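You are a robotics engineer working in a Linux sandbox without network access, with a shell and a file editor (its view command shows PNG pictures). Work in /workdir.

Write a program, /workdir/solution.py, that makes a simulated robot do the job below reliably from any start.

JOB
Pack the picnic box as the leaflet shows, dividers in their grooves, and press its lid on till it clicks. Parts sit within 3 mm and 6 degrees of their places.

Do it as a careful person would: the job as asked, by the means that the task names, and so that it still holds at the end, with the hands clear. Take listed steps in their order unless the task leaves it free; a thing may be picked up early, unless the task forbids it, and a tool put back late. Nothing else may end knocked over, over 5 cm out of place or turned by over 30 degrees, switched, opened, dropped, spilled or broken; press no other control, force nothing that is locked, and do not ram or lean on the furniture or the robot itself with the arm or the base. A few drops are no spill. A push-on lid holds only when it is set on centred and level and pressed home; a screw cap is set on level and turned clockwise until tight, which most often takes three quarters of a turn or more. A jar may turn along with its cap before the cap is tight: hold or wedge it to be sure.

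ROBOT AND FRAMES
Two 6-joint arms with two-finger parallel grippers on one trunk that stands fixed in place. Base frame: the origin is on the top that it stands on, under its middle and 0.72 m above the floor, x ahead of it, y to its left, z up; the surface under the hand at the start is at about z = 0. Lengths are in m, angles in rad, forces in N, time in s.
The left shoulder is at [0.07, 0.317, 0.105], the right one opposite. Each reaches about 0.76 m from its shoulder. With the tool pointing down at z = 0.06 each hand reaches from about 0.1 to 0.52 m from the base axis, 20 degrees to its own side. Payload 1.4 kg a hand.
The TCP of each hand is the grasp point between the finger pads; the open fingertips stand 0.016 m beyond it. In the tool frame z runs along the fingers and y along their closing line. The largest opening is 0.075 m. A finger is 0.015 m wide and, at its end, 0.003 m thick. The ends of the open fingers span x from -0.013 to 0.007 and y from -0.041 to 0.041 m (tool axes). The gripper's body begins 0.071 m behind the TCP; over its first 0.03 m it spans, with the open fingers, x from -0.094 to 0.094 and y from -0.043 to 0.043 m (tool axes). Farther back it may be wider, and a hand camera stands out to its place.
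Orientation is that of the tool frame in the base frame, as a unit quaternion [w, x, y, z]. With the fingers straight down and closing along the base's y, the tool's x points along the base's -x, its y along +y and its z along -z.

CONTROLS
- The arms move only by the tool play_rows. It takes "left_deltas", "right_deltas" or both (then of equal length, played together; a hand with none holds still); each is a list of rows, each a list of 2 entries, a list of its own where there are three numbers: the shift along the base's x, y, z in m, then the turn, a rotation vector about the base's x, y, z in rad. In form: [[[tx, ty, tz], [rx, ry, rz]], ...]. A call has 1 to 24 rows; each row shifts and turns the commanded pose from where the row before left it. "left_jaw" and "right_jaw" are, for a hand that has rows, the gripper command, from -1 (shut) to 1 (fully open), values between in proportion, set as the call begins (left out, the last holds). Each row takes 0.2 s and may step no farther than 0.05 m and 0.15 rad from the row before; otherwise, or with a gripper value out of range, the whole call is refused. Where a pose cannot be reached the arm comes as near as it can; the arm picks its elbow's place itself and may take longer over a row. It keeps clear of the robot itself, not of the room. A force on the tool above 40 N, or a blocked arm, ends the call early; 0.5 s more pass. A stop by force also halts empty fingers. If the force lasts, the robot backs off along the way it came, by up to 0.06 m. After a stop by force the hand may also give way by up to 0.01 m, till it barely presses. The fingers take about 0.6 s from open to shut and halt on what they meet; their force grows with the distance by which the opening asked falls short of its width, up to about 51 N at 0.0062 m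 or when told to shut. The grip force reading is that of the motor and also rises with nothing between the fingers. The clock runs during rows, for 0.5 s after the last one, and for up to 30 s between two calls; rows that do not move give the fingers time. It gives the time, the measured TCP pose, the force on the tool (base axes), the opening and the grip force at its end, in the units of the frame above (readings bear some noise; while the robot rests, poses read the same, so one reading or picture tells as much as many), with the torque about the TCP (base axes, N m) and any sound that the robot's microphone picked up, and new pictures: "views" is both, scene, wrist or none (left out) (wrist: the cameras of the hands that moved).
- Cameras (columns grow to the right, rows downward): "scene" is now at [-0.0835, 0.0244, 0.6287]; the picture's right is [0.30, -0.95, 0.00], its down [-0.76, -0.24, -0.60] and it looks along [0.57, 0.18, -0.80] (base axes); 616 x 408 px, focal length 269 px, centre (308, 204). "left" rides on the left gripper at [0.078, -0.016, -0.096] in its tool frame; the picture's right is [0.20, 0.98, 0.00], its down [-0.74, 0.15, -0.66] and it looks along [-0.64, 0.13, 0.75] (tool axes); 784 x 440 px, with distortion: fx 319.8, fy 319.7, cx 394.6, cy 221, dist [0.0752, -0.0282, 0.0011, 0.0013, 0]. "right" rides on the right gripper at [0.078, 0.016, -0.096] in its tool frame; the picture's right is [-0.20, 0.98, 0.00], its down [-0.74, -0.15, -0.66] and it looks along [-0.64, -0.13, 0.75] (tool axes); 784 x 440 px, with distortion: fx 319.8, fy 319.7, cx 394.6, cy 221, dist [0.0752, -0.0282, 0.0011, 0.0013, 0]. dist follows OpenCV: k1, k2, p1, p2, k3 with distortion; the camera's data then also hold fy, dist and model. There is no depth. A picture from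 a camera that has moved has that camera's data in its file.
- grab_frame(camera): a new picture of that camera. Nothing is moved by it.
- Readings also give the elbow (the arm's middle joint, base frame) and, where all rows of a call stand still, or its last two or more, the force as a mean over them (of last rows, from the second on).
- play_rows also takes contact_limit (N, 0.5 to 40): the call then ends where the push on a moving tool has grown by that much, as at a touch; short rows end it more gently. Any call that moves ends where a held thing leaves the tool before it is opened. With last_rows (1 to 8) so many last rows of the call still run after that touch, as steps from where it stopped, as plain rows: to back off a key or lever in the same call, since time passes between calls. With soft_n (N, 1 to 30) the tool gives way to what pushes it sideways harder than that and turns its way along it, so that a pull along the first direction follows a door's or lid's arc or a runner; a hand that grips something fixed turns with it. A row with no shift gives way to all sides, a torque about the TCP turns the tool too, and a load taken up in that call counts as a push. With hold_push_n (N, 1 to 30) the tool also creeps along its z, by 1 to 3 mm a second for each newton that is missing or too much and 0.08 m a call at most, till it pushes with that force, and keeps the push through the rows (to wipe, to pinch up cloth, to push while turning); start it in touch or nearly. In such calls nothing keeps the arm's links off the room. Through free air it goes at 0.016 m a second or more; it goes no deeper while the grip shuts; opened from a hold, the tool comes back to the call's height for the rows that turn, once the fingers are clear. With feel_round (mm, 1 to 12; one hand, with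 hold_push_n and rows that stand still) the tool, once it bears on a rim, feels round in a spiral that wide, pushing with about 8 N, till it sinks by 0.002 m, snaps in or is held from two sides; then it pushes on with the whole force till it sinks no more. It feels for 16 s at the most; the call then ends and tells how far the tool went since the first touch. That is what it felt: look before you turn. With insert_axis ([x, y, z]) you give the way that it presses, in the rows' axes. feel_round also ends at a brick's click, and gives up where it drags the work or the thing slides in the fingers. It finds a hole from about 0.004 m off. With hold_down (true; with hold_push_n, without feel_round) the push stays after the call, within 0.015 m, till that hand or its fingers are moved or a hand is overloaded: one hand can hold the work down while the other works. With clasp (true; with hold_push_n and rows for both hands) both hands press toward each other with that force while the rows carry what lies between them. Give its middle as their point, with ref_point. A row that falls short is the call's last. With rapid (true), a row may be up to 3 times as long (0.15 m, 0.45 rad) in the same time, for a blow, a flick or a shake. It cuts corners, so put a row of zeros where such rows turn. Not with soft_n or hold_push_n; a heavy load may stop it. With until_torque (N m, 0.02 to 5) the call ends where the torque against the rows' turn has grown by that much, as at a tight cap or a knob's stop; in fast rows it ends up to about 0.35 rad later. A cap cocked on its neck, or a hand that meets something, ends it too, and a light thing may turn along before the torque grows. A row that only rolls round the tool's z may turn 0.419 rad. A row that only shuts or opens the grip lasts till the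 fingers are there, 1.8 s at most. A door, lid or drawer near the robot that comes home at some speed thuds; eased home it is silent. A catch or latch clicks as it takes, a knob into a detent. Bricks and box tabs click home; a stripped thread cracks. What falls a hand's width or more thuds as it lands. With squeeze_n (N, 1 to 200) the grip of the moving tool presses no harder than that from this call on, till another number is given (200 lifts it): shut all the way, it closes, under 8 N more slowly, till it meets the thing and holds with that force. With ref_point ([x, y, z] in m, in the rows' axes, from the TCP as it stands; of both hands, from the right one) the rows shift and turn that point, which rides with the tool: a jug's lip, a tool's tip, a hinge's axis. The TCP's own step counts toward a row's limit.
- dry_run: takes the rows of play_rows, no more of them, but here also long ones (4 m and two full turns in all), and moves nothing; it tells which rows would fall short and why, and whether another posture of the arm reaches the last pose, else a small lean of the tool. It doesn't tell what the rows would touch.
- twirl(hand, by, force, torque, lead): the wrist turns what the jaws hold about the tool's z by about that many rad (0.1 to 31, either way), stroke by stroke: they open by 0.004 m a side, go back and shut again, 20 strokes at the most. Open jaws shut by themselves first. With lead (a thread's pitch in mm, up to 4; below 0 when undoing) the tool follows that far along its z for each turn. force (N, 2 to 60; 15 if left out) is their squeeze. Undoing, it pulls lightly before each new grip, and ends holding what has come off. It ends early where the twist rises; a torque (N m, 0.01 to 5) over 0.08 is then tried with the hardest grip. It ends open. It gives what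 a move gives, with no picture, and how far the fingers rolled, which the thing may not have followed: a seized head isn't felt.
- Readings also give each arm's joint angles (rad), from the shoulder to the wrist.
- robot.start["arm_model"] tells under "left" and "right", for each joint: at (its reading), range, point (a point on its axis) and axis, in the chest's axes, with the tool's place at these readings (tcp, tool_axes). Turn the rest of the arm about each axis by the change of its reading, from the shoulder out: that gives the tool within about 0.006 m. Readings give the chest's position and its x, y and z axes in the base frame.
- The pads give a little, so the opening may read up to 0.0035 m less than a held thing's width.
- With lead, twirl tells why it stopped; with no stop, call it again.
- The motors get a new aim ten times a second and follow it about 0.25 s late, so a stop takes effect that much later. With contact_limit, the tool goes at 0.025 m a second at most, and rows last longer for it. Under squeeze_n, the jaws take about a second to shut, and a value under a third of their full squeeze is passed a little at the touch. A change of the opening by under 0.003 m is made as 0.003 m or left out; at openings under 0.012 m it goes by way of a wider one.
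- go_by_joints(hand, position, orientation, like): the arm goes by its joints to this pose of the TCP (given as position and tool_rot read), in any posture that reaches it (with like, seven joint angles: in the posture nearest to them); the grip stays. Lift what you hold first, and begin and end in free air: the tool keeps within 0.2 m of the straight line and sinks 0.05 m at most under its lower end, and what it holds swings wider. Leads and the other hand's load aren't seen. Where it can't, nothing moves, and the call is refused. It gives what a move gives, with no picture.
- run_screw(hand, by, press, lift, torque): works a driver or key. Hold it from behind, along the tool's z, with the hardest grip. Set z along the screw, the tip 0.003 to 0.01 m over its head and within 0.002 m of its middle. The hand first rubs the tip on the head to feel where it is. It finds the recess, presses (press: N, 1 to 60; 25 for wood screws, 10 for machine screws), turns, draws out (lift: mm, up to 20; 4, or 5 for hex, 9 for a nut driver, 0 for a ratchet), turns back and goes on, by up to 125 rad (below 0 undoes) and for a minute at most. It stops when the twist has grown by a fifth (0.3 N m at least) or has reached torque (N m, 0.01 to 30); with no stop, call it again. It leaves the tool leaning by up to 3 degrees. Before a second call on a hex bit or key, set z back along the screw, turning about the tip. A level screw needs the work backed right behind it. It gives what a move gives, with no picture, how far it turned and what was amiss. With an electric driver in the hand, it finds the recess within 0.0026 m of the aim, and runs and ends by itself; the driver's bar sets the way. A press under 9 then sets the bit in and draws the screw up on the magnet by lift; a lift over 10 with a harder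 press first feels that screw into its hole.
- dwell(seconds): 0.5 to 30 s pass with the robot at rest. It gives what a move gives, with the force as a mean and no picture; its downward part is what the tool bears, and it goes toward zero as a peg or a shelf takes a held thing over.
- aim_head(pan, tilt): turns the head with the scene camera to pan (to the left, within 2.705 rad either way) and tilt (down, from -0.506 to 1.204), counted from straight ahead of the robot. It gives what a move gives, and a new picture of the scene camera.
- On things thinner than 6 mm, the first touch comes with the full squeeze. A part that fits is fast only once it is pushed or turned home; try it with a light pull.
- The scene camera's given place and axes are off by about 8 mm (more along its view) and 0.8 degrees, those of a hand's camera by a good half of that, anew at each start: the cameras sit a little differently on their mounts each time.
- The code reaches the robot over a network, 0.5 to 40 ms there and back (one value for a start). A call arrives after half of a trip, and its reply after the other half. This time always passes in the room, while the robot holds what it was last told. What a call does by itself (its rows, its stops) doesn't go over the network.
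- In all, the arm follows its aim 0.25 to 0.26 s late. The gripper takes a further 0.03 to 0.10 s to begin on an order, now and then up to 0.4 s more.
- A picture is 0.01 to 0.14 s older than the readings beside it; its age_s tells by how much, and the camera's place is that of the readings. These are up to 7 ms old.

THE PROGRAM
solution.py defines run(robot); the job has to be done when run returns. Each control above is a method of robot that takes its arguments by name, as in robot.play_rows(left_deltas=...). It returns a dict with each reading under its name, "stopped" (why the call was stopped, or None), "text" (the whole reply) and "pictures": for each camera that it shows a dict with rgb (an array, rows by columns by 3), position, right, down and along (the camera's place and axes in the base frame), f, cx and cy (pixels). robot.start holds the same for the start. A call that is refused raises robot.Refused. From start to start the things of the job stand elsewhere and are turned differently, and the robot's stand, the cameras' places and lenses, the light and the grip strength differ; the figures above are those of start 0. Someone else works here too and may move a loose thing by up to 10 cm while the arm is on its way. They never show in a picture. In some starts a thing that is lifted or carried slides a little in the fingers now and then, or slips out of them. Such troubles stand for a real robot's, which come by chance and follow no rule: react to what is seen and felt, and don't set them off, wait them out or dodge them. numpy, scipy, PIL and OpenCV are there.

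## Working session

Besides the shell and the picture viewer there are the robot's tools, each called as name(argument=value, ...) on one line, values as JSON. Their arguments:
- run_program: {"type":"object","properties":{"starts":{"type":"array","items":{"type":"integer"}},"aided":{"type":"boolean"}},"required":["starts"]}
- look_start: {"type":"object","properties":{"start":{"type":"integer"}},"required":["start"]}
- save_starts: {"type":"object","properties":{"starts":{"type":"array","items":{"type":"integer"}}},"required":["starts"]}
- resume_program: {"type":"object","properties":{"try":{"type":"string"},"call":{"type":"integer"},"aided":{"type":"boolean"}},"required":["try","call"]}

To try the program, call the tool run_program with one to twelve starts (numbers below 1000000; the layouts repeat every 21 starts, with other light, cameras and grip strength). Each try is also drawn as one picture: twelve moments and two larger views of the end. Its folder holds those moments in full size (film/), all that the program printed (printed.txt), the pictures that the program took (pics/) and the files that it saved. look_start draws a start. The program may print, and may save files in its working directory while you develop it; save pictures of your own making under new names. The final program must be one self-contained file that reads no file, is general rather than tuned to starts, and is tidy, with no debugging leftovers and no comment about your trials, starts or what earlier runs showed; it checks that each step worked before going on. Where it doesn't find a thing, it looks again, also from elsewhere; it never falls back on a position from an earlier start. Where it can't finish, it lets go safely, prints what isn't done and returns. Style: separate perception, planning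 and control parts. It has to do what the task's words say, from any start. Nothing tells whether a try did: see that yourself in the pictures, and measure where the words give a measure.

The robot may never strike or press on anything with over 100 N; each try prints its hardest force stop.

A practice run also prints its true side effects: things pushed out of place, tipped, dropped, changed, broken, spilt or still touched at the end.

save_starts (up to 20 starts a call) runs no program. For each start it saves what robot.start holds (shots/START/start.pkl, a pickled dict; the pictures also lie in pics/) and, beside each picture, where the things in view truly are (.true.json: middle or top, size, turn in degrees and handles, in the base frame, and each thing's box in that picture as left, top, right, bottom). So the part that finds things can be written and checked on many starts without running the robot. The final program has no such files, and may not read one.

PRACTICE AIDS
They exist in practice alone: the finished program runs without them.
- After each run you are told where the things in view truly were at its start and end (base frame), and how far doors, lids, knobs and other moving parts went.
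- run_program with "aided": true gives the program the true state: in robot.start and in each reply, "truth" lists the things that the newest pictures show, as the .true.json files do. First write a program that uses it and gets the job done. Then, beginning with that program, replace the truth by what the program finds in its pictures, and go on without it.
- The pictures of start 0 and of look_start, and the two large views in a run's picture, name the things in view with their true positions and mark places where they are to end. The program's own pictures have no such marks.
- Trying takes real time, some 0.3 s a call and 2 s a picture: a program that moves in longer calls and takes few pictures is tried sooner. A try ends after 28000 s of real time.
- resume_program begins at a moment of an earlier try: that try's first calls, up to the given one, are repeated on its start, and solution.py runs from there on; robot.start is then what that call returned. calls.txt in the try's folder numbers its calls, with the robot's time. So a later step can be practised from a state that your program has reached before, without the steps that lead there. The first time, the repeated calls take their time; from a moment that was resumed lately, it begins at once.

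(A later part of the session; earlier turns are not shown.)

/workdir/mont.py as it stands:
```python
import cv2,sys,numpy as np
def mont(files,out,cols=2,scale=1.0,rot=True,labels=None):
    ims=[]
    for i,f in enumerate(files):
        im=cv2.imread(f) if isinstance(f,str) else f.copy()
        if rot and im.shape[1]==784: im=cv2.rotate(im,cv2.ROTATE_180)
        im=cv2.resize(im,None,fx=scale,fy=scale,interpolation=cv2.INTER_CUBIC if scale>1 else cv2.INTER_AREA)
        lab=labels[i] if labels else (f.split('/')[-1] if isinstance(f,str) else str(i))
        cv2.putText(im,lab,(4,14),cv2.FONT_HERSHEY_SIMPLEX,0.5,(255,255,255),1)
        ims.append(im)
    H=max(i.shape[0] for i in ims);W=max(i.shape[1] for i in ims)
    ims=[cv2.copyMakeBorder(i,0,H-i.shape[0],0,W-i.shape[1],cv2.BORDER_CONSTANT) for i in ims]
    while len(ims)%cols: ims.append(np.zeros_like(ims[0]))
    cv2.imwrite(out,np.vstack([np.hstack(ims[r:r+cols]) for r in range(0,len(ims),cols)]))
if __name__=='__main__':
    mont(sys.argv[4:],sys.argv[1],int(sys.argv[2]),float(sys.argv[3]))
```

```bash
cd /workdir; cat src/b_parts.py; cp sol_rec.py solution.py; cat solution.py; cat lg.py
```

```text
# ======================================================================================
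# Catalogue: the robot's build, the parts, and the plan on the leaflet
# ======================================================================================

# Hue in degrees, saturation (below 0 for cool hues) and value, as (none, full, full, none) bounds.
PAINTS = {
    "mat": (None, (-0.6, -0.45, 0.2, 0.33), (0.15, 0.25, 0.85, 1.0)),
    "paper": (None, (-0.3, -0.2, 0.25, 0.38), (0.4, 0.55, 2, 3)),
    "rice": (None, (-0.3, -0.2, 0.36, 0.5), (0.3, 0.45, 2, 3)),
    "grey": (None, (-0.6, -0.4, 0.5, 1.0), (-1, 0, 0.33, 0.48)),
    "dark": (None, None, (-1, 0, 0.2, 0.32)),
    "yellow": ((31, 37, 58, 66), (0.5, 0.68, 2, 3), (0.12, 0.22, 2, 3)),
    "rim": ((25, 33, 60, 75), (0.12, 0.5, 2, 3), (0.2, 0.32, 2, 3)),
    "orange": ((12, 18, 29, 34), (0.62, 0.76, 2, 3), (0.15, 0.28, 2, 3)),
    "red": ((-20, -10, 12, 19), (0.5, 0.64, 2, 3), (0.1, 0.2, 2, 3)),
    "pink": ((-30, -15, 14, 23), (0.15, 0.25, 0.56, 0.68), (0.14, 0.28, 2, 3)),
    "lime": ((55, 63, 90, 105), (0.25, 0.38, 0.8, 0.95), (0.1, 0.2, 2, 3)),
    "green": ((58, 68, 125, 140), (0.35, 0.52, 2, 3), (0.06, 0.12, 0.65, 0.85)),
    "teal": ((140, 150, 180, 190), (-3, -2, -0.45, -0.3), (0.08, 0.15, 0.7, 0.9)),
    "blue": ((180, 195, 235, 250), (-3, -2, -0.28, -0.15), (0.05, 0.1, 0.55, 0.7)),
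}
SHADES = {"rice": 1, "dark": -1, "grey": -1, "blue": -1}    # paints that are lighter or darker than what lies round them
MAT_COLOUR = np.array([150.0, 160.0, 160.0])


class Solid:
    """A convex piece, stacked from rounded rectangles (z, half x, half y, corner[, x, y]) in mm.

    With a wall it is hollow and open at the top. Its faces across y mirror their background, and so
    show no outline, when they are seen at a sine below its gloss.
    """

    def __init__(self, paint, layers, wall=0.0, at=(0, 0), capped=False, gloss=0.0):
        self.paint, self.wall, self.capped, self.gloss = paint, wall * MM, capped, gloss
        self.layers = np.array([(*row, *at)[:6] for row in layers], float) * MM
        angle = np.concatenate([np.linspace(k, k + 1, 9) for k in range(4)]) * np.pi / 2
        side = np.repeat([(1, 1), (-1, 1), (-1, -1), (1, -1)], 9, axis=0)
        ring = np.c_[np.cos(angle), np.sin(angle)]
        points = np.vstack([np.c_[side * (hx - r, hy - r) + ring * r + (x, y), np.full(36, z)]
                            for z, hx, hy, r, x, y in self.layers])
        hull = ConvexHull(points)
        self.points = points[hull.vertices]
        self.planes = np.unique(hull.equations.round(6), axis=0)
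        self.low, self.high = points.min(0), points.max(0)
        self.centre, self.radius = (self.low + self.high) / 2, norm(self.high - self.low) / 2
        face, corner = np.nonzero(hull.neighbors > np.arange(len(hull.neighbors))[:, None])
        edges = points[hull.simplices[face[:, None], (corner[:, None] + (1, 2)) % 3]]
        sides = hull.equations[np.c_[face, hull.neighbors[face, corner]], :3]
        twist = (np.cross(sides[:, 0], sides[:, 1]) * (edges[:, 1] - edges[:, 0])).sum(1)
        sides[twist < 0] = sides[twist < 0, ::-1]
        self.edges, self.sides = edges[abs(twist) > 1e-8], sides[abs(twist) > 1e-8]
        z, hx, hy, r = layers[-1][:4]
        inset = wall - max(self.high[0] / MM - hx, 0)
        self.mouth = Solid(paint, [(z - k, hx - inset, hy - inset, r - inset) for k in (0.5, 0.4)]) if wall else None

    def warped(self, warp):
        """A copy for the eye, deformed by an affine map."""
        other, back = copy.copy(self), inverse(warp)
        other.points, other.edges = carry(warp, self.points), carry(warp, self.edges)
        other.sides, other.planes = self.sides @ back[:3, :3], self.planes @ back
        other.mouth = self.mouth and self.mouth.warped(warp)
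        return other

    def distance(self, points):
        """Signed distance of points from the surface."""
        z = points[..., 2]
        hx, hy, r, x, y = (np.interp(z, self.layers[:, 0], c) for c in self.layers.T[1:])
        side = _corner_distance(abs(points[..., 0] - x) - hx + r, abs(points[..., 1] - y) - hy + r) - r
        if self.wall:
            side = abs(side + self.wall / 2) - self.wall / 2
        return _corner_distance(side, np.maximum(z - self.high[2], self.low[2] - z))

    def blocks(self, eye, points, margin):
        """Which sight lines from the eye to the points pass through this piece."""
        room = margin - self.planes[:, :3] @ eye - self.planes[:, 3]
        rate = (points - eye) @ self.planes[:, :3].T
        with np.errstate(divide="ignore", invalid="ignore"):
            reach = room / rate
        enter = np.where(rate < 0, reach, 0).max(1)
        hit = enter < np.where(rate > 0, reach, 1).min(1).clip(max=1)
        if self.wall:
            entry = eye + (points - eye) * enter[:, None]
            hit &= self.distance(entry) < 2 * margin + 0.5 * MM
        return hit


def _corner_distance(a, b):
    return np.hypot(a.clip(0), b.clip(0)) + np.maximum(a, b).clip(max=0)


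def block(paint, hx, hy, low, high, corner=0.0, edge=0.0, **more):
    """A box or cylinder whose top and bottom edges are rounded by edge."""
    arc = [(edge * (1 - np.cos(a)), edge * (1 - np.sin(a))) for a in np.linspace(0, np.pi / 2, 4 if edge else 1)]
    rows = [(low + up, cut) for up, cut in arc] + [(high - up, cut) for up, cut in arc[::-1]]
    return Solid(paint, [(z, hx - cut, hy - cut, max(corner - cut, 0)) for z, cut in rows], **more)


def lathe(paint, profile, **more):
    return Solid(paint, [(z, r, r, r) for z, r in profile], **more)


@dataclass(eq=False)
class Kind:
    """A sort of thing. Its origin is the middle of its foot; a flat one is held across its y axis."""
    name: str
    solids: list
    is_round: bool = False
    topples: tuple = ()     # angles about its y axis at which it can also rest
    bites: tuple = ()       # heights in mm at which the pads may take it, the best first
    squeeze: float = 0.0    # grip force in N; soft food has none set, and is held by a slight dent

    def __post_init__(self):
        self.points = np.vstack([s.points for s in self.solids])
        self.half = self.points.max(0)[:2]
        self.height = self.points[:, 2].max()
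        self.middle = np.array([0, 0, self.height / 2])
        self.radius = norm(self.points - self.middle).max()
        self.small = self.radius < 35 * MM
        self.mark = max(self.solids, key=lambda s: (s.paint in PAINTS, s.high[2]))    # the piece it is spotted by


def divider(name, paint, half):
    layers = [(0, half, 1.4, 0), (21.2, half, 1.4, 0), (34, half - 11.9, 1.4, 0)]
    return Kind(name, [Solid(paint, layers, gloss=0.4)], bites=(22, 26), squeeze=40)


def cup(name, paint):
    flutes, floor = lathe("clear", [(0, 17), (23, 22.4)], wall=1.5), lathe("floor", [(0.5, 16), (1.5, 16)])
    return Kind(name, [lathe(paint, [(0, 18), (22.7, 23.3)], wall=1.1), flutes, floor], True, bites=(14, 18), squeeze=4)


def cake(name, paint):
    profile = [(0, 12.5), (1, 13.4), (5, 14.3), (12, 14.9), (20, 14.6), (25, 14), (28, 12.6), (30, 10.2), (31, 4)]
    return Kind(name, [lathe(paint, profile)], True, (90,), (17, 22, 24, 25.5))


def lid_rim():
    """Four bars, each the hull of the skirt that goes over the box and the flange that rests on it."""
    section = [(0, 0, 1.5), (6, 0, 5.6), (8.2, 0, 5.6), (9, 1.2, 5.6)]
    bars = []
    for side in (-1, 1):
        bars.append(Solid("rim", [(z, 96.7, (b - a) / 2, 0, 0, side * (72.7 - (a + b) / 2)) for z, a, b in section]))
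        bars.append(Solid("rim", [(z, (b - a) / 2, 70.9, 0, side * (98.9 - (a + b) / 2), 0) for z, a, b in section]))
    return bars


# Pieces painted "plain" or "floor" hide what lies behind them but are not fitted; "clear" ones are only obstacles.
MAT = Kind("mat", [block("mat", 400, 150, 0, 6)])
LEAFLET = Kind("leaflet", [block("paper", 209, 1, 0, 297)])
RACK = Kind("rack", [block("plain", 102, 42, 0, 12)])
CLOTH = Kind("cloth", [block("clear", 65, 65, 0, 45, 65, 20)], True)
RIBS = [(89.6, 19, 2.4, 4.5), (-89.6, 19, 2.4, 4.5), (16, 12.2, 4.5, 2.8), (16, -63.5, 4.5, 2.5)]
BOX = Kind("box", [block("yellow", 95, 69, 0, 26, 5, 1, wall=3), block("floor", 91, 65, 1, 4)]
           + [block("clear", hx, hy, 3, 25, at=(x, y)) for x, y, hx, hy in RIBS])
LID = Kind("lid", [block("yellow", 25, 8, 30.8, 49, 3.2, 3.2), *lid_rim(), block("clear", 96, 70, 9, 31)],
           bites=(40, 43), squeeze=45)
LONG_DIVIDER, SHORT_DIVIDER = divider("long divider", "green", 91.5), divider("short divider", "orange", 41)
ROLL = Kind("roll", [block("dark", 17.9, 17.9, 0, 30, 17.9, 0.4, capped=True), lathe("rice", [(29.9, 16.9), (30, 16.9)])],
            True, (90,), (17, 21, 23, 25))
BLUE_CUP, RED_CUP = cup("blue cup", "blue"), cup("red cup", "red")
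PINK_CAKE, GREEN_CAKE = cake("pink cake", "pink"), cake("green cake", "lime")
OMELETTE = Kind("omelette", [block("yellow", 9.55, 21.1, 0, 29, 5, 4.8)], False, (90,), (16, 20, 23))
BOTTLE = Kind("bottle", [lathe("dark", [(0, 9.2), (1.1, 10.3), (26, 10.3), (28, 8)]),
                         lathe("red", [(28, 6.9), (38, 6.9), (39, 6)])], True, (90,), (18, 22), 10)
TRUNK = [block("clear", 55, 55, 0, 50, 55), block("clear", 28, 28, 0, 600, 28)]
FOOT = [block("clear", 64, 64, 0, 150, 64), block("clear", 45, 105, 0, 15)]
FLOOR, CUP_FLOOR = 4 * MM, 4 * MM
DIVIDERS, CAKES = (LONG_DIVIDER, SHORT_DIVIDER), (PINK_CAKE, GREEN_CAKE)
RACK_FLOOR = 9 * MM
AROUND_MAT = np.mgrid[-0.45:0.46:0.03, -0.3:0.19:0.03, 0.02:0.03].reshape(3, -1).T     # where parts are looked for

# The leaflet, in its order: (part, place along and across the box in mm, turn in degrees).
PLAN = [(LONG_DIVIDER, 0, 19, 0), (SHORT_DIVIDER, 16, -24.5, 90),
        (ROLL, -63, 43.5, 0), (ROLL, -21, 43.5, 0), (ROLL, 21, 43.5, 0), (ROLL, 63, 43.5, 0),
        (BLUE_CUP, -64, -25, 0), (RED_CUP, -13, -25, 0), (PINK_CAKE, -64, -25, 0), (GREEN_CAKE, -13, -25, 0),
        (OMELETTE, 32.3, -25, 0), (OMELETTE, 54.2, -25, 0), (BOTTLE, 79.5, -25, 0)]

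# A finger's section along the tool's z, in mm: (z, back x, front x, inner y, outer y).
FINGER = np.array([(-62, -92, 7, 3.2, 24), (-47, -64, 7, 3.3, 23), (-32.4, -48, 5.7, 2.1, 16.9),
                   (-11.5, -29, 5.7, 0.7, 8), (2, -16.5, 5.7, -0.1, 5.5), (15.8, -3.2, 5.7, -0.1, 2.8)])
PALM = block("plain", 50, 46, -95, -62, at=(-45, 0))
LIMBS = [(1, block("plain", 33, 33, -50, 200, 33)), (1, block("plain", 50, 50, 170, 310, 50)),       # (link, piece)
         (2, block("plain", 50, 50, -50, 290, 50)), (3, block("plain", 60, 60, -110, 50, 60)),
         (5, block("plain", 90, 50, -110, 0, 20, at=(-70, 0)))]
OPEN = 75 * MM
BITE = np.array([-1.3, 0, 10.5]) * MM   # the spot on the pads that is brought to a part


def finger_solids(width):
    solids = []
    for side in (-1, 1):
        rows = [(z, (front - back) / 2, (outer - inner) / 2, 0, (front + back) / 2,
                 side * (outer + inner + width / MM) / 2) for z, back, front, inner, outer in FINGER]
        solids += [Solid("grey" if low[0] > -40 else "plain", (low, high)) for low, high in zip(rows, rows[1:])]
    return solids + [PALM]


HANDS = ("left", "right")
DOWN = frame(np.diag([-1.0, 1.0, -1.0]))


class Linkage:
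    """The kinematics of one arm; all methods also take stacks of poses or joint angles."""

    AXES = (2, 1, 1, 1, 0, 2)
    LOW = np.array([-2.5, -1.535, 0.45, -1.535, -1.535, -2.059])
    HIGH = np.array([2.5, 2.059, 3.054, 1.535, 1.535, 2.059])
    SHOULDER, UPPER, FORE, BEND, WRIST = (0.02, 0, 0.105), 0.264, 0.2522, 0.24, 0.074
    SPAN = 0.511
    TOOL = DOWN @ shift(0.0446, 0, 0.166)

    def __init__(self, model):
        self.base = np.r_[model["point"][0][:2], 0.0]

    def links(self, joints):
        angles = np.moveaxis(joints - (0, 0, self.BEND, np.pi - self.BEND, 0, 0), -1, 0)
        offsets = (self.base, self.SHOULDER, (0, 0, self.UPPER), (0, 0, self.FORE), (0, 0, -self.WRIST), (0, 0, 0))
        moves = [shift(*offset) @ turn(axis, angle) for offset, axis, angle in zip(offsets, self.AXES, angles)]
        return list(itertools.accumulate(moves, np.matmul))

    def tool(self, joints):
        return self.links(joints)[-1] @ self.TOOL

    def _planar(self, pose):
        """The arm's swing, the wrist's pose and pitch in the arm's plane, and the forearm's end from the shoulder."""
        wrist = pose @ inverse(self.TOOL)
        x, y, z = np.moveaxis(wrist[..., :3, 3] - self.base, -1, 0)
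        swing = np.arctan2(y, x)
        rest = turn(2, -swing) @ wrist
        pitch = np.arctan2(rest[..., 0, 2], rest[..., 2, 2])
        out = np.hypot(x, y) + self.WRIST * np.sin(pitch) - self.SHOULDER[0]
        return swing, rest, pitch, out, z + self.WRIST * np.cos(pitch) - self.SHOULDER[2]

    def overreach(self, pose):
        """The level shift that brings a pose near enough for the elbow to stay bent."""
        swing, _, _, out, up = self._planar(pose)
        excess = (out - np.sqrt((self.SPAN ** 2 - up ** 2).clip(0))).clip(0)
        return -excess[..., None] * np.stack([np.cos(swing), np.sin(swing), 0 * swing], -1)

    def joints(self, pose):
        swing, rest, pitch, out, up = self._planar(pose)
        cosine = (out ** 2 + up ** 2 - self.UPPER ** 2 - self.FORE ** 2) / (2 * self.UPPER * self.FORE)
        bend = np.arccos(np.clip(cosine, -1, 1))
        lean = np.arctan2(out, up) - np.arctan2(self.FORE * np.sin(bend), self.UPPER + self.FORE * np.cos(bend))
        elbow = bend + self.BEND
        return np.stack([swing, lean, elbow, np.pi + pitch - lean - elbow, -np.arcsin(rest[..., 1, 2].clip(-1, 1)),
                         np.arctan2(rest[..., 1, 0], rest[..., 1, 1])], -1)

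    def slack(self, pose):
        """The least distance of a joint from its limit at this pose; below 0 when out of reach."""
        joints = self.joints(pose)
        return np.minimum(joints - self.LOW, self.HIGH - joints).min(-1)


import sys; sys.path.insert(0,'/workdir')
import rec
def run(robot): rec.run(robot)
"""lg.py run[.start] [first last] : compact log"""
import sys,glob,re
n,_,s=sys.argv[1].partition('.');a=[int(x) for x in sys.argv[2:]]+[0,99999][len(sys.argv)-2:]
AB={'long divider':'LD','short divider':'SD','blue cup':'BC','red cup':'RC','pink cake':'PC','green cake':'GC','omelette':'OM','bottle':'BO'}
for d in sorted(glob.glob(f'/workdir/runs/{int(n):03d}_start{s or "*"}')):
    print('##',d.split('start')[-1],end='');last=None;rep=0;cur=''
    out=[]
    for l in open(d+'/dev.txt'):
        m=re.match(r' *(\d+) +[\d.]+ +\d+ (.*)',l)
        if not m or not a[0]<=int(m[1])<=a[1]: continue
        t=m[2]
        for k,v in AB.items(): t=t.replace(k,v)
        t=re.sub(r'\s+',' ',t).replace('[ ','[').replace(' ]',']').strip()
        if t.startswith('==='): out.append([m[1],t[4:]])
        elif not out: continue
        elif t.startswith('pick'):
            q=re.match(r'pick \S+ (\w)\w+ \[(\S+) (\S+)\] \[(.*)\] tilt (\d+) (\w+)',t);out[-1].append(f'{q[1]}{q[5]}°'+('' if q[6]=='True' else '>'))
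        elif t.startswith('DONE'):
            q=t.split(' ',3);out[-1].append('=aside' if q[2]=='inf' else f'={q[2]}'+(q[3] if float(q[2])>.6 else ''))
        elif t.startswith('BARRED'): out[-1].append('b')
        elif t.startswith('home'): out[-1].append('h'+t.split('[')[1].split()[0])
        elif t.startswith('PACKED'):
            q=float(t.split()[-1])
            if len(out)>1 and out[-2][-1].startswith('=') and q<.6: out.pop()
            else: out[-1].append(f'ok{q}')
        elif t.startswith('REVIEW'): out[-1].append(t[7:].replace('0.','.'))
        elif t.startswith('SETBACK'): out[-1].append('!'+t[8:38])
    for o in out:
        k=' '.join(o[1:])
        if k==last: print('+',end='')
        else: print(f' | {o[0]} {k}',end='')
        last=k
    print()
```

```bash
cd /workdir; python3 lg.py 22; cat tr.py rv.py | head -60
```

```text
## 1 | 0 box  | 6 LD l10° h1.4 =0.37 | 54 SD l10° h-0. =0.19 | 99 roll l10° =0.72[-2.1 0.3 0.2 0.3 0.2 -0.] | 123 roll l10° =0.48 | 146 roll l40° !the roll is not where it was+ | 172 roll !it was something else+ | 189 roll l40° !the roll is not where it was | 192 roll !it was something else | 200 roll l40° !the roll is not where it was | 206 roll l40° !no grip reaches it | 223 roll l41° !the roll is not where it was | 243 roll
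## 14 | 0 box  | 6 LD l0° h2.1 =0.73[0.9 2. -0.1 0.1 0. -0.] | 62 SD l0° !the hand does not get where it | 88 SD h-1. =0.32 | 124 roll !it was something else | 130 roll l11° =0.30 | 151 roll l15° !the roll is not where it was | 157 roll l53°> =aside | 187 roll l0° =0.14 | 212 roll l15° =0.15 | 236 roll l41° =0.33 | 263 BC l3° =0.24 | 283 RC l7° =0.72[-1.9 1. 0. -0. -0.1 0.] | 305 RC ok0.62 | 308 PC l2° =0.49 | 335 GC l1° !the GC is not where it was | 362 GC l13° !the GC is not where it was | 398 GC l6° !the GC is not where it was | 437 GC ok3.26 | 447 OM l14° =0.24 | 472 OM l10° !the OM is not where it was | 497 OM !the OM is not to be found+ | 633 OM
## 5 | 0 box  | 6 LD r10° h-0. =0.39 | 55 SD r10° h-1. =0.09 | 109 roll l18° =0.12 | 139 roll l1°> =aside | 158 roll l11°> =aside | 177 roll r20° =0.94[-2.7 0.6 0.3 0.2 0.4 0.] | 207 roll r1° =0.44 | 236 roll r1° =0.38 | 259 roll r1° !it is not seen in the fingers | 277 roll r1° =0.60 | 317 roll ok0.6 | 317 BC r8° !the BC is not where it was | 320 BC r10° =0.26 | 348 RC r1° =0.49 | 372 PC r14° =4.28[-2.7 -3.5 12.1 6.6 -6.9 -0.3] | 404 PC r6° !the arm does not reach there | 414 PC !the PC is not to be found+
"""tr.py run name [first last]: truth of things over a run"""
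import sys;from rd import rd
last=None;a=[int(x) for x in sys.argv[3:]]+[0,9999][len(sys.argv)-3:]
for n,name,kw,r in rd(sys.argv[1]):
    if name!='event' and 'truth' in r and a[0]<=n<=a[1]:
        s=['%s %s y%d t%d z%s'%(t['name'][:12],[round(x*1e3) for x in t['centre']],t.get('yaw',0),t.get('tilt',0),[round(x*1e3) for x in t.get('foot_top_z',[])]) for t in r['truth'] if any(k in t['name'] for k in sys.argv[2].split(',')) and 'centre' in t]
        if s and s!=last: print(n,*s,sep=' | ');last=s
"""rv.py run scale w h idx[:x:y].. : replay with current code and draw overlays to v/a.png"""
import sys
from replay import *
from mont import mont
s=float(sys.argv[2]);w,h=int(sys.argv[3]),int(sys.argv[4]);ids={int(a.split(':')[0]):[int(v) for v in a.split(':')[1:]] or ([392,220] if w>700 else [385,290]) for a in sys.argv[5:]};ims=[];lab=[]
for n,nm,sc,truth in replay(sys.argv[1],max(ids),min(ids)):
    if n in ids:
        x,y=ids[n];im=cv2.cvtColor((255*(sc.picture.rgb.clip(0,255)/255)**.8).astype('u1'),cv2.COLOR_RGB2BGR)
        if sc.close: im=cv2.rotate(im,cv2.ROTATE_180)
        x0,y0=x-w//2,y-h//2
        im=cv2.resize(cv2.copyMakeBorder(im,200,200,200,200,0)[y0+200:y0+200+h,x0+200:x0+200+w],None,fx=s,fy=s,interpolation=cv2.INTER_CUBIC)
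        for _,m in sc.fits:
            if m is None: continue
            o,e,st,miss,sw=m.dbg
            for u,k,dd in zip(o.pixels,st,miss):
                if sc.close: u=sc.picture.size-1-u
                cv2.circle(im,tuple(np.round((u-(x0,y0)+.5)*s-.5).astype(int)),1,(0,255,0) if k>.1 and abs(dd)<.5 else (255,255,0) if k>.1 and abs(dd)<1 else (255,0,255),-1)
        ims.append(im);lab.append(str(n))
mont(ims,'/workdir/v/a.png',max(1,int(1600/(w*s))) if len(ims)>1 else 1,1,labels=lab,rot=False)
```

```bash
cd /workdir; cat src/d_scene.py
```

```text
# ======================================================================================
# Perception: one joint belief about the arms, the cameras and the things
# ======================================================================================

class Belief:
    """A Gaussian over all the small errors; each user owns a slot of it."""

    def __init__(self):
        self.mean, self.cov = np.zeros(0), np.zeros((0, 0))

    def claim(self, sigma):
        slot = slice(len(self.mean), len(self.mean) + len(sigma))
        self.mean, self.cov = np.pad(self.mean, (0, len(sigma))), np.pad(self.cov, (0, len(sigma)))
        self.reset(slot, np.diag(sigma ** 2))
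        return slot

    def reset(self, slot, covariance):
        self.fade(slot, np.zeros(len(covariance)), covariance)

    def fade(self, slot, keep, covariance):
        self.mean[slot] *= keep
        self.cov[slot] *= keep[:, None]
        self.cov[:, slot] *= keep
        self.cov[slot, slot] += covariance

    def update(self, slopes, information, pull):
        """Take in evidence about slopes @ errors."""
        cross = self.cov @ slopes.T
        gain = cross @ np.linalg.inv(np.eye(len(pull)) + information @ slopes @ cross)
        self.mean += gain @ pull
        self.cov -= gain @ information @ cross.T
        self.cov = (self.cov + self.cov.T) / 2


class Node:
    """Something with an uncertain pose on its parent; without a parent it is on the table."""

    def __init__(self, belief, parent=None, base=None, sigma=np.zeros(6)):
        self.belief, self.parent, self.base = belief, parent, base
        self.slot = belief.claim(sigma)

    @property
    def local(self):
        return self.base @ twisted(self.belief.mean[self.slot])

    @property
    def pose(self):
        return self.parent.pose @ self.local if self.parent else self.local

    def slopes(self):
        """The twist of this node, about the base frame's origin, per error."""
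        slopes = self.parent.slopes() if self.parent else np.zeros((6, len(self.belief.mean)))
        slopes[:, self.slot] += adjoint(self.pose)
        return slopes


class Thing(Node):
    """A part or an obstacle. It is known once found, and sure once seen from close by."""

    def __init__(self, belief, kind):
        super().__init__(belief)
        self.kind, self.solids = kind, kind.solids
        self.sure, self.seen, self.missed = False, -1, -1
        self.packed = False     # checked in its place, and left alone since

    @property
    def known(self):
        return self.base is not None

    @property
    def lost(self):
        return not self.known or self.missed > self.seen

    @property
    def middle(self):
        return (self.pose @ shift(*self.kind.middle))[:3, 3]

    def put(self, pose, sigma, parent=None):
        """Start afresh at a pose, with deviations about the middle in the parent's axes."""
        self.parent, self.base = parent, inverse(parent.pose) @ pose if parent else pose
        self.belief.reset(self.slot, doubt(self.kind, self.base, sigma))
        self.solids = self.kind.solids

    def squash(self, factor):
        """Note that the fingers which hold it press it thinner by a factor."""
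        axis = self.local[1, :3]
        warp = frame(np.eye(3) + (factor - 1) * np.outer(axis, axis), self.kind.middle)
        self.solids = [solid.warped(warp @ shift(*-self.kind.middle)) for solid in self.kind.solids]

    def loosen(self, sigma):
        self.belief.fade(self.slot, np.ones(6), doubt(self.kind, self.base, sigma))


def doubt(kind, pose, sigma):
    change = adjoint(frame(pose[:3, :3].T, kind.middle))
    return change @ np.diag(sigma ** 2) @ change.T


class Hand:
    """Where a tool truly is: its reading, bent by joint offsets, sag, play and the arm's footing."""

    PLAY = np.full(6, 0.2 * DEG)
    MASSES = np.array([1.2, 1.0, 0.4, 1.2])     # upper arm, forearm, wrist, gripper
    SHARES = np.array([[0, .5, .5, 0, 0, 0], [0, 0, .5, .5, 0, 0], [0, 0, 0, 1, 0, 0], [0, 0, 0, 0, 0, 1]])
    BORNE = np.arange(6)[:, None] <= np.array([1, 2, 3, 5])

    def __init__(self, belief, name, start):
        self.belief, self.name, self.parent = belief, name, None
        self.linkage = Linkage(start["arm_model"][name])
        self.footing = belief.claim(spread(7, 0.8))
        self.offsets = belief.claim(np.full(6, 1.5 * DEG))
        self.softness = belief.claim(np.array([0, 3, 4, 10, 10, 10]) * 1e-3)
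        self.play = belief.claim(self.PLAY)
        self.joints = self.width = self.held = self.girth = None
        self.read(start)
        mount = inverse(self.reading) @ camera_pose(start["pictures"][name])
        self.camera = Node(belief, self, mount, spread(3.3, 0.4))

    def read(self, reply):
        w, *xyz = reply[self.name + "_tool_rot"]
        self.reading = frame(Rotation.from_quat([*xyz, w]).as_matrix(), reply[self.name + "_position"])
        self.force, self.grip = np.array(reply[self.name + "_wrist_force"]), reply[self.name + "_gripper_force"]
        joints, width = self.linkage.joints(self.reading), reply[self.name + "_grip_width"]
        if self.joints is not None:
            moved = (abs(joints - self.joints) - 0.0005).clip(0)
            keep = np.exp(-moved / 0.08)
            self.belief.fade(self.play, keep, np.diag(self.PLAY ** 2 * (1 - keep ** 2 + 0.3 * moved.any())))
        if self.width is None or abs(width - self.width) > 0.25 * MM:
            self.width, self.solids = width, finger_solids(width)
        self.joints = joints
        self.axes, self.loads = self._mechanics(joints)
        self._cache = None, None

    def _mechanics(self, joints):
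        """The joints' unit twists and the torque that gravity puts on each."""
        links = self.linkage.links(joints)
        points = np.stack([link[..., :3, 3] for link in links], -2)
        axes = np.stack([link[..., :3, axis] for link, axis in zip(links, Linkage.AXES)], -2)
        weights = self.SHARES @ points
        weights[..., 3, :] -= 0.07 * axes[..., 5, :]
        levers = weights[..., None, :, :] - points[..., None, :]
        torques = 9.8 * (levers[..., 0] * axes[..., 1:2] - levers[..., 1] * axes[..., 0:1])
        return np.concatenate([np.cross(points, axes), axes], -1), (torques * self.BORNE) @ self.MASSES

    def truth(self, reading):
        """The true tool pose at a reading, or at a stack of them."""
        mean, joints = self.belief.mean, self.linkage.joints(reading)
        bent = joints + mean[self.offsets] + mean[self.play] + mean[self.softness] * self._mechanics(joints)[1]
        base = shift(*self.linkage.base)
        footing = base @ twisted(mean[self.footing]) @ inverse(base)
        return footing @ self.linkage.tool(bent) @ inverse(self.linkage.tool(joints)) @ reading

    def reading_for(self, pose, rounds=3):
        """The reading at which the tool is truly at a pose."""
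        reading = pose
        for _ in range(rounds):
            reading = reading @ inverse(self.truth(reading)) @ pose
        return reading

    @property
    def pose(self):
        key = self.belief.mean.tobytes()
        if self._cache[0] != key:
            self._cache = key, self.truth(self.reading)
        return self._cache[1]

    def slopes(self):
        slopes = np.zeros((6, len(self.belief.mean)))
        slopes[:, self.footing] = adjoint(shift(*self.linkage.base))
        slopes[:, self.offsets] = slopes[:, self.play] = self.axes.T
        slopes[:, self.softness] = self.axes.T * self.loads
        return slopes


def camera_pose(data):
    axes = np.array([data["right"], data["down"], data["along"]], float).T
    return frame(Rotation.from_matrix(axes).as_matrix(), data["position"])


def heading(pose):
    return np.arctan2(pose[1, 0], pose[0, 0])


def resting(kind, pose, point):
    """The pose moved so that the thing rests on the level of a point, with its middle above that point."""
    points = carry(pose, kind.points)
    middle = carry(pose, kind.middle[None])[0]
    return shift(point[0] - middle[0], point[1] - middle[1], point[2] - points[:, 2].min()) @ pose


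def in_sight(kind):
    """How far the hand's camera is trusted with each way of shifting in the fingers; it sees a divider edge on."""
    return np.array([0.2, 1, 0.5, 1, 0.05, 1]) if kind in DIVIDERS else np.ones(6)


def pinched(kind, held, planned):
    """A thing's pose in the tool's frame once the pads have centred it and turned it flat against them."""
    axis = held[:3, :3] @ planned[1, :3]
    if kind.is_round:
        axis = np.array([0, 1, 0]) - held[:3, 2] * held[1, 2]
    swing = np.cross(axis / norm(axis), (0, 1, 0))
    held = shift(*BITE) @ twisted(np.r_[0, 0, 0, swing]) @ shift(*-BITE) @ held
    return shift(y=-carry(held, kind.middle[None])[0, 1]) @ held


class Scene:
    """Finds and follows everything on the table in the pictures it is given."""

    def __init__(self, start):
        self.belief = belief = Belief()
        self.hands = {name: Hand(belief, name, start) for name in HANDS}
        self.cameras = {name: hand.camera for name, hand in self.hands.items()}
        self.cameras["scene"] = Node(belief, sigma=spread(np.array([8, 8, 14]), 0.9))
        self.gains = dict.fromkeys(self.cameras, np.array([0.95, 1.0, 1.12]))
        self.mat, self.box, self.leaflet, self.rack, self.cloth, self.lid = (
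            Thing(belief, kind) for kind in (MAT, BOX, LEAFLET, RACK, CLOTH, LID))
        self.parts = [Thing(belief, kind) for kind, *_ in PLAN]
        self.things = [self.mat, self.box, *self.parts, self.lid, self.leaflet, self.rack, self.cloth]
        self.count, self.focus = 0, None
        self.hints = {}         # by kind, the points where the scene camera has seen its paint
        self.unsearched = np.ones(len(AROUND_MAT))      # the odds that a missing thing has been overlooked there
        self.phantoms = []      # (kind, point) that a close look did not bear out

    def read(self, reply):
        for hand in self.hands.values():
            hand.read(reply)

    def take(self, hand, thing, planned, width, pose=None):
        """Note that a hand has closed on a thing of some width, about as planned (thing in the tool's frame)."""
        held = pinched(thing.kind, inverse(hand.pose) @ (thing.pose if pose is None else pose), planned)
        turns = np.array([2, 3, 2]) if thing.kind.small else np.array([0.7, 0.7, 0.4])
        thing.put(hand.pose @ held, spread(np.array([1.2, 0.3, 0.7]), turns) * in_sight(thing.kind), hand)
        hand.held, hand.girth = thing, width

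    def seat(self, hand, level):
        """Note that what a hand holds has been pushed flat against the floor of the box."""
        thing = hand.held
        there = inverse(self.box.pose) @ thing.pose
        pose = self.box.pose @ resting(thing.kind, turn(2, heading(there)), (*carry(there, thing.kind.middle[None])[0, :2], level))
        self.take(hand, thing, inverse(hand.pose) @ pose, hand.girth, pose)

    def leave(self, hand, parent, level):
        """Note that a hand has let go of what it held, on a level in the box or on the table."""
        thing, hand.held = hand.held, None
        pose, sigma = thing.pose, spread(2, 4)
        if abs(pose[2, 2]) > 0.9:
            upright = turn(2, heading(pose)) @ turn(0, np.pi * (pose[2, 2] < 0))
            pose = resting(thing.kind, upright, (*thing.middle[:2], level))
            sigma = spread(np.array([1.5, 1.5, 0.4]), np.array([1.2, 1.2, 3]) * (1 if thing.kind.small else 0.4))
        thing.put(pose, sigma, parent)
        if parent:
            self.jostle()

    def lose(self, thing):
        """Note that a thing is no longer where it was believed to be."""
        if isinstance(thing.parent, Hand):
            thing.parent.held = None
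            thing.put(resting(thing.kind, thing.pose, thing.middle * (1, 1, 0)), spread(20, 20))
        if thing.sure:
            self.unsearched = 1 + 9.0 * (norm(carry(self.mat.pose, AROUND_MAT) - thing.middle) < 0.13)
        thing.sure, thing.seen, thing.missed = False, -1, self.count

    def refute(self, thing):
        """Note that what was taken for a thing from afar is something else."""
        self.phantoms.append((thing.kind, thing.middle))
        self.lose(thing)
        if thing is not self.box:
            thing.parent = thing.base = None

    def shows(self, thing):
        """Whether the last picture showed a thing where it is now believed to be."""
        return thing.seen == self.count

    def jostle(self):
        """Allow for the box, and for what is in it, having been touched."""
        self.box.loosen(spread(np.array([0.6, 0.6, 0]), np.array([0, 0, 0.3])))
        for thing in self.parts:
            if thing.parent is self.box and thing.kind.small:
                thing.loosen(spread(np.array([0.4, 0.4, 0.1]), np.array([0.3, 0.3, 1])))

    def observe(self, name, data):
        """Update the belief with one picture."""
        self.count += 1
        for hand, thing in ((hand, hand.held) for hand in self.hands.values() if hand.held):
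            thing.loosen(spread(np.array([0.2, 0.05, 0.2]), np.array([0.1, 0.5, 0.1])) * in_sight(thing.kind))
            if not thing.kind.squeeze:
                thing.squash(np.clip((hand.width + 0.4 * MM) / hand.girth, 0.6, 1))
        self.picture, self.camera = Picture(data, self.gains[name]), self.cameras[name]
        self.close = name != "scene"
        self.fits = []  #DEV
        if not self.close:
            self.camera.base = camera_pose(data)
            if not self.mat.known:
                self._find_mat()
        if not self.mat.known or (self.close and not self.leaflet.known):
            return
        if self._balance(name):
            self.picture = Picture(data, self.gains[name])
        self._calibrate()
        for thing in (self.mat, self.box, *self.parts, self.lid):
            if thing.known and (thing.sure or (not thing.lost and (not self.close or thing in (self.mat, self.box)))):
                self._follow(thing)
        if not self.close and not self.leaflet.known:
            self._find_surroundings()
        sought = [t for t in (self.box, self.lid, *self.parts)
                  if (t.lost or (self.close and not t.sure)) and not isinstance(t.parent, Hand)]
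        for kind in dict.fromkeys(t.kind for t in sought):
            self._search([t for t in sought if t.kind is kind])
        if not self.rack.sure:
            self._find_rack()
        if self.focus and self.focus.lost:
            self._note_searched()

    # ---- what a picture should show ---------------------------------------------------

    def _others(self, *but):
        """Everything else that can hide a thing, as (solid, pose in the camera's frame)."""
        view = inverse(self.camera.pose)
        nodes = [t for t in self.things if t.known and t is not self.mat] + list(self.hands.values())
        nodes = [node for node in nodes if node not in but]
        poses = [view @ node.pose for node in nodes]
        return [(solid, pose) for node, pose in zip(nodes, poses) for solid in node.solids if solid.paint != "clear"]
< truncated lines 323-378 >
...slot]) < 1e-6:
            return
        pose, slopes, covariance = self._relation(hand)
        match = fit(self.picture, hand.solids, pose, covariance, self._others(hand), rounds=7)
        self.fits.append(("fingers", match))  #DEV
        if match and match.count > 120 and match.support > 0.8:
            self._accept(match, slopes, pose, np.zeros(3), 0.05)

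    def _track(self, thing, others, slack=np.zeros(6)):
        """Fit a thing near where it is believed to be, allowing it to have strayed by a slack."""
        pose, _, covariance = self._relation(thing)
        covariance = covariance + doubt(thing.kind, thing.base, slack)
        outline = Outline(self.picture, thing.solids, pose, others)
        if len(outline) < 16:
            return None
        moves = outline.slopes(pose)
        reach = 3 * np.sqrt(((moves @ covariance) * moves).sum(1)).max()
        starts = [None]
        if reach > 6 and thing.kind is not MAT:
            starts = [slide_onto(self.picture, thing.solids, pose, others, min(reach, 70))[0]]
        if thing.kind in DIVIDERS and slack.any():
            starts += [pose @ shift(k * slack[0]) for k in (-2, -1, 1, 2)]
        if thing is self.box and self.close:    # its rims have several edges side by side
            starts += [pose @ shift(x * MM, y * MM) for x, y in ((0, 0), (3, 0), (-3, 0), (0, 3), (0, -3))]
        best = None
        for match in filter(None, (fit(self.picture, thing.solids, pose, covariance, others, s) for s in starts)):
            if best is None or match.support > best.support + 0.015:
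                best = match
            if best.support > 0.965:
                break
        return best

    def _slacks(self, thing):
        """The ways in which a thing may have strayed unnoticed, each with the support below which it is tried."""
        if thing is self.box:
            return [(spread(np.array([k, k, 0.3]), np.array([0.3, 0.3, 1.5 + k / 4])), 0.88) for k in (3, 22)]
        if isinstance(thing.parent, Hand):
            return [(spread(np.array([k / 2, 0.3, k]), np.array([0.5, 6, 0.5])) * in_sight(thing.kind), 0.8) for k in (3, 7)]
        flat, at_stake = np.array([1, 1, 0.05, 0.03, 0.03, 1]), thing is self.focus
        if thing.parent is self.box and thing.kind.small:
            return [(flat * spread(3, 6), 0.7), (spread(4, 10), 0.5 * at_stake)]
        if thing is self.mat or (thing.kind in DIVIDERS and thing.parent is self.box):
            return [(spread(3, 6), 0.7 * at_stake)]
        level, bound = flat if thing.kind in DIVIDERS else 1, 0.75 if thing.kind.small else 0.88
        return [(level * spread(3, 6), bound), (level * spread(9, 14), bound * at_stake)]

    def _follow(self, thing):
        kind = thing.kind
        distance = norm(thing.middle - self.camera.pose[:3, 3])
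        if (thing.packed and kind.small) or (thing.sure and not self.close) or (self.close and distance > 0.26 + 2 * kind.radius):
            return
        others, strayed = self._others(thing), np.zeros(6)
        match = self._track(thing, others)
        steady = thing.parent is not None and kind is not LID
        for slack, bound in self._slacks(thing):
            if match and match.support < bound and match.count > 24 and self.close:
                wider, gain = self._track(thing, others, slack), (1.5 if steady else 1.1) / np.sqrt(match.count)
                if wider and wider.support > max(0.65, match.support + gain) and wider.count > 0.7 * match.count:
                    match, strayed = wider, slack
                    self.fits.append(("WIDE", None))  #DEV
        self.fits.append((kind.name, match))  #DEV
        if match and match.support > (0.35 if kind is MAT else 0.45 if isinstance(thing.parent, Hand) else 0.55):
            thing.loosen(strayed + spread(0.08, 0.2) * kind.small)
            pose, slopes, _ = self._relation(thing)
            self._accept(match, slopes, pose, kind.middle, kind.radius)
            thing.seen, thing.sure = self.count, thing.sure or self.close
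        elif match and match.count > (45 if steady else 30) and match.support < 0.3 and not thing.packed:
            thing.missed = self.count

    # ---- finding things ---------------------------------------------------------------

    def _find_mat(self):
        """The mat is the cool rectangle on the warm table that bears the box; its y axis points ahead."""
        cell, (_, saturation, value) = 0.005, self.picture.hsv
        span = np.arange(-200, 201) * cell
        grid = np.stack(np.meshgrid(span, span, [MAT.height]), -1)[:, :, 0]
        pixels = self.picture.pixels(carry(inverse(self.camera.pose), grid))
        coolness = probe((1 - saturation / 0.35).clip(0, 1) * (value > 0.25), pixels) * self.picture.shows(pixels)
        yellow = probe(self.picture.paint("yellow"), pixels) * self.picture.shows(pixels)
        length, width = np.round(2 * MAT.half / cell).astype(int)
        best = 0.25, None
        for yaw in range(-180, 0, 3):
            spin = cv2.getRotationMatrix2D((200, 200), yaw, 1)
            plan, box = (cv2.warpAffine(image.astype("f4"), spin, image.shape) for image in (coolness, yellow))
            band, ends = cv2.blur(plan, (length, 5)), cv2.blur(plan, (5, width))
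            sides = np.maximum(*(np.roll(band, k * (width // 2 + 3), 0) for k in (-1, 1)))
            ends = np.maximum(*(np.roll(ends, k * (length // 2 + 3), 1) for k in (-1, 1)))
            borne = cv2.dilate(cv2.blur(box, (30, 22)), np.ones((width // 3, length // 2)))
            score = (cv2.blur(plan, (length, width)) - 0.7 * sides - 0.3 * ends) * (borne / 0.6).clip(0, 1)
            row, column = np.unravel_index(score.argmax(), score.shape)
            if score.max() > best[0]:
                best = score.max(), turn(2, yaw * DEG) @ shift(span[column], span[row])
        print(best[0]) if PRINT else 0  #DEV
        if best[1] is not None:
            self.mat.put(best[1], spread(np.array([20, 20, 0.1]), np.array([0.01, 0.01, 3])))

    def on_mat(self, point):
        """How far a point lies inside the mat's edge, seen from above."""
        return (MAT.half - abs(carry(inverse(self.mat.pose), np.atleast_2d(point))[:, :2])).min(1)

    def level(self, point):
        return MAT.height * np.clip(0.5 + self.on_mat(point)[0] / 0.03, 0, 1)

    def in_box(self, point):
        return self.box.known and (abs(carry(inverse(self.box.pose), point[None])[0, :2]) < BOX.half).all()

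    def _rest(self, kind, lean, yaw, point):
        """The pose, and the doubt about it, of a thing at rest with its middle over a point."""
        inside, boxed = self.on_mat(point)[0], kind is not BOX and self.in_box(point)
        astride = abs(inside) < (kind.radius + 10 * MM if kind.small else 25 * MM)
        level = RACK_FLOOR if kind in DIVIDERS and not boxed else self.level(point)
        level += boxed * (BOX.height - 4 * MM if kind is LID else FLOOR)
        pose = resting(kind, turn(2, yaw) @ turn(1, lean * DEG), (point[0], point[1], level))
        tilt = 12 if lean or boxed or (astride and kind.small) else 3 if astride or kind.small else 0.3
        return pose, spread(np.array([10, 10, 10 if boxed else 3 if astride else 0.5]), np.array([tilt, tilt, 12]))

    def _candidates(self, kind, wanted):
        """Points over which lies a patch of a kind's topmost paint that nothing else accounts for."""
        mark, size = kind.mark, np.sort(kind.mark.high - kind.mark.low)
        view = inverse(self.camera.pose)
        screen = [(LEAFLET.solids[0], view @ self.leaflet.pose)]
        if not self.close and kind is ROLL:     # the arms are black and white too
            screen += self._limbs()
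        owners = [(solid, view @ other.pose) for other in self.things
                  if not other.lost and other not in wanted and any(s.paint == mark.paint for s in other.solids)
                  and not (kind is LID and self.close and self.in_box(other.middle))
                  for solid in other.solids if solid.paint != "clear"]
        mask = self.picture.paint(mark.paint) > 0.5
        for points, area in self._blobs(mask, mark.centre[2] + 4 * MM, 40 if self.close else 3):
            point, seen = points.mean(0), carry(view, points)
            u, v, _ = carry(inverse(self.mat.pose), point[None])[0]
            if (0.08 < area / (size[1] * size[2]) < 3 and abs(u) < 0.6 and -0.4 < v < 0.3
                    and 0.06 < min(norm(point - hand.linkage.base) for hand in self.hands.values()) < 0.85
                    and norm(point[:2]) > 65 * MM
                    and not (self.cloth.known and norm((point - self.cloth.middle)[:2]) < 0.055)
                    and (not self.close or norm(seen.mean(0)) < 0.3 + kind.radius)
                    and hidden(seen, screen, 3 * MM).mean() < 0.5 and hidden(2 * seen, owners, 2 * MM).mean() < 0.6):
                yield point

    def _recognise(self, kind, point, others):
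        """Try a kind over a point in each of its ways of resting; gives the best (merit, pose, sigma, match)."""
        view, eye = inverse(self.camera.pose), self.camera.pose[:3, 3]
        reach = np.clip(kind.radius * self.picture.focal[0] / norm(carry(view, point[None])[0]) / 2, 3, 30)
        trials, found = [], []
        for lean in (0, *kind.topples):
            step = 15 if not kind.small else 30 if self.close else 45
            yaws = range(-90, 90, step) if not kind.is_round else range(0, 360, step) if lean else [0]
            for yaw in yaws:
                pose, sigma = self._rest(kind, lean, heading(self.mat.pose) + yaw * DEG, point)
                mark = carry(pose, kind.mark.centre[None])[0]
                pose[:3, 3] += eye + (point - eye) * (mark[2] - eye[2]) / (point[2] - eye[2]) - mark
                slid, score = slide_onto(self.picture, kind.solids, view @ pose, others, reach)
                trials.append((score + 0.1 * (lean == 0), pose, sigma, slid))
        for score, pose, sigma, slid in sorted(trials, key=lambda trial: -trial[0])[:4 if self.close else 2]:
            if kind in DIVIDERS and self.close and abs(slid[:3, 1] @ slid[:3, 3]) < 0.25 * norm(slid[:3, 3]):
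                break   # seen end on, its ends are too easily mistaken
            slopes = adjoint(inverse(pose)) @ self.camera.slopes()
            covariance = doubt(kind, pose, sigma) + slopes @ self.belief.cov @ slopes.T
            match = fit(self.picture, kind.solids, view @ pose, covariance, others, slid) if score > 0.15 else None
            if match and match.count > 20 and match.contrast > 0.3:
                found.append((match.support + match.contrast + 0.05 * (pose[2, 2] > 0.9), pose, sigma, match))
        return max(found, key=lambda entry: entry[0], default=(0,))

    def _worth_a_try(self, point, wanted):
        """A patch is examined if it lies where a wanted thing should be, or could be in the hand's way."""
        if not self.close and any(kind is wanted[0].kind and norm((p - point)[:2]) < 0.03 for kind, p in self.phantoms):
            return False
        if any(t.known and norm((t.middle - point)[:2]) < 25 * MM + t.kind.radius / 3 for t in wanted):
            return True
        lost = [t for t in wanted if t.lost]
        if self.box in lost:
            return True
        if self.focus in lost:
            return self.close or self.focus.parent is self.box or not self.in_box(point)
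        handy = not self.close or norm((self.camera.parent.pose[:3, 3] - point)[:2]) < 0.12
        return bool(lost) and handy and not self.in_box(point)

    def _search(self, wanted):
        """Look for things of one kind that are unknown, gone from their place or not yet seen from close by."""
        kind, others = wanted[0].kind, self._others(*wanted)
        points = [point for point in self._candidates(kind, wanted) if self._worth_a_try(point, wanted)]
        found = [self._recognise(kind, point, others) for point in points]
        if not self.close:
            self.hints.setdefault(kind, []).extend(points)
        taken = [t.middle for t in self.parts if t.kind is kind and not t.lost and t not in wanted]
        for merit, pose, sigma, match in sorted((f for f in found if f[0] > 1.0), key=lambda entry: -entry[0]):
            middle = (self.camera.pose @ match.pose @ shift(*kind.middle))[:3, 3]
            there = [t for t in wanted if t.known and norm(t.middle - middle) < 15 * MM + kind.radius]
            lost = [t for t in wanted if t.lost]
            thing = min(there or lost, key=lambda t: norm(t.middle - middle) if t.known else 0.12, default=None)
            if thing and all(norm(middle - other) > min(kind.half) for other in taken):
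                self.fits.append((kind.name + " found %.2f" % merit, match))  #DEV
                thing.put(pose, sigma, self.box if kind is not BOX and self.in_box(middle) else None)
                self._accept(match, self._relation(thing)[1], inverse(self.camera.pose) @ pose, kind.middle, kind.radius)
                thing.seen, thing.missed = self.count, -1
                thing.sure = self.close and (thing is self.focus and match.support > 0.92 if kind in DIVIDERS else match.support > 0.75)
                wanted.remove(thing)
                taken.append(middle)

    def _note_searched(self):
        points = carry(inverse(self.camera.pose) @ self.mat.pose, AROUND_MAT)
        shown = self.picture.shows(self.picture.pixels(points), 25) & (points[:, 2] > 0)
        shown &= ~hidden(points, self._others() + ([] if self.close else self._limbs()), 10 * MM)
        self.unsearched[shown] *= np.where(norm(points[shown]) < 0.28, 0.1, 1) if self.close else 0.65

    def _find_surroundings(self):
        """The leaflet leans behind the mat, and a cloth may lie near it."""
        behind, sigma = self.mat.pose @ shift(y=0.18) @ turn(0, -30 * DEG), spread(np.array([15, 15, 1]), 1)
        match = fit(self.picture, LEAFLET.solids, inverse(self.camera.pose) @ behind, doubt(LEAFLET, behind, sigma), [])
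        self.fits.append(("leaflet", match))  #DEV
        self.leaflet.put(self.camera.pose @ match.pose if match and match.support > 0.5 else behind, sigma, self.mat)
        patches = [(area, points.mean(0)) for points, area in self._blobs(self.picture.paint("teal") > 0.5, 0.025, 60)
                   if self.on_mat(points.mean(0))[0] > -0.3]
        if patches:
            self.cloth.put(shift(*max(patches, key=lambda patch: patch[0])[1][:2]), spread(5, 1), self.mat)

    def _find_rack(self):
        """The rack lies under the two dividers while they stand side by side."""
        long, short = self.parts[:2]
        if long.known and short.known and not (long.parent or short.parent) and norm(long.middle - short.middle) < 0.06:
            x, y, _ = (long.middle + short.middle) / 2
            self.rack.put(shift(x, y, MAT.height) @ turn(2, heading(long.pose)), spread(1, 1), self.mat)
            self.rack.sure = long.sure and short.sure
```

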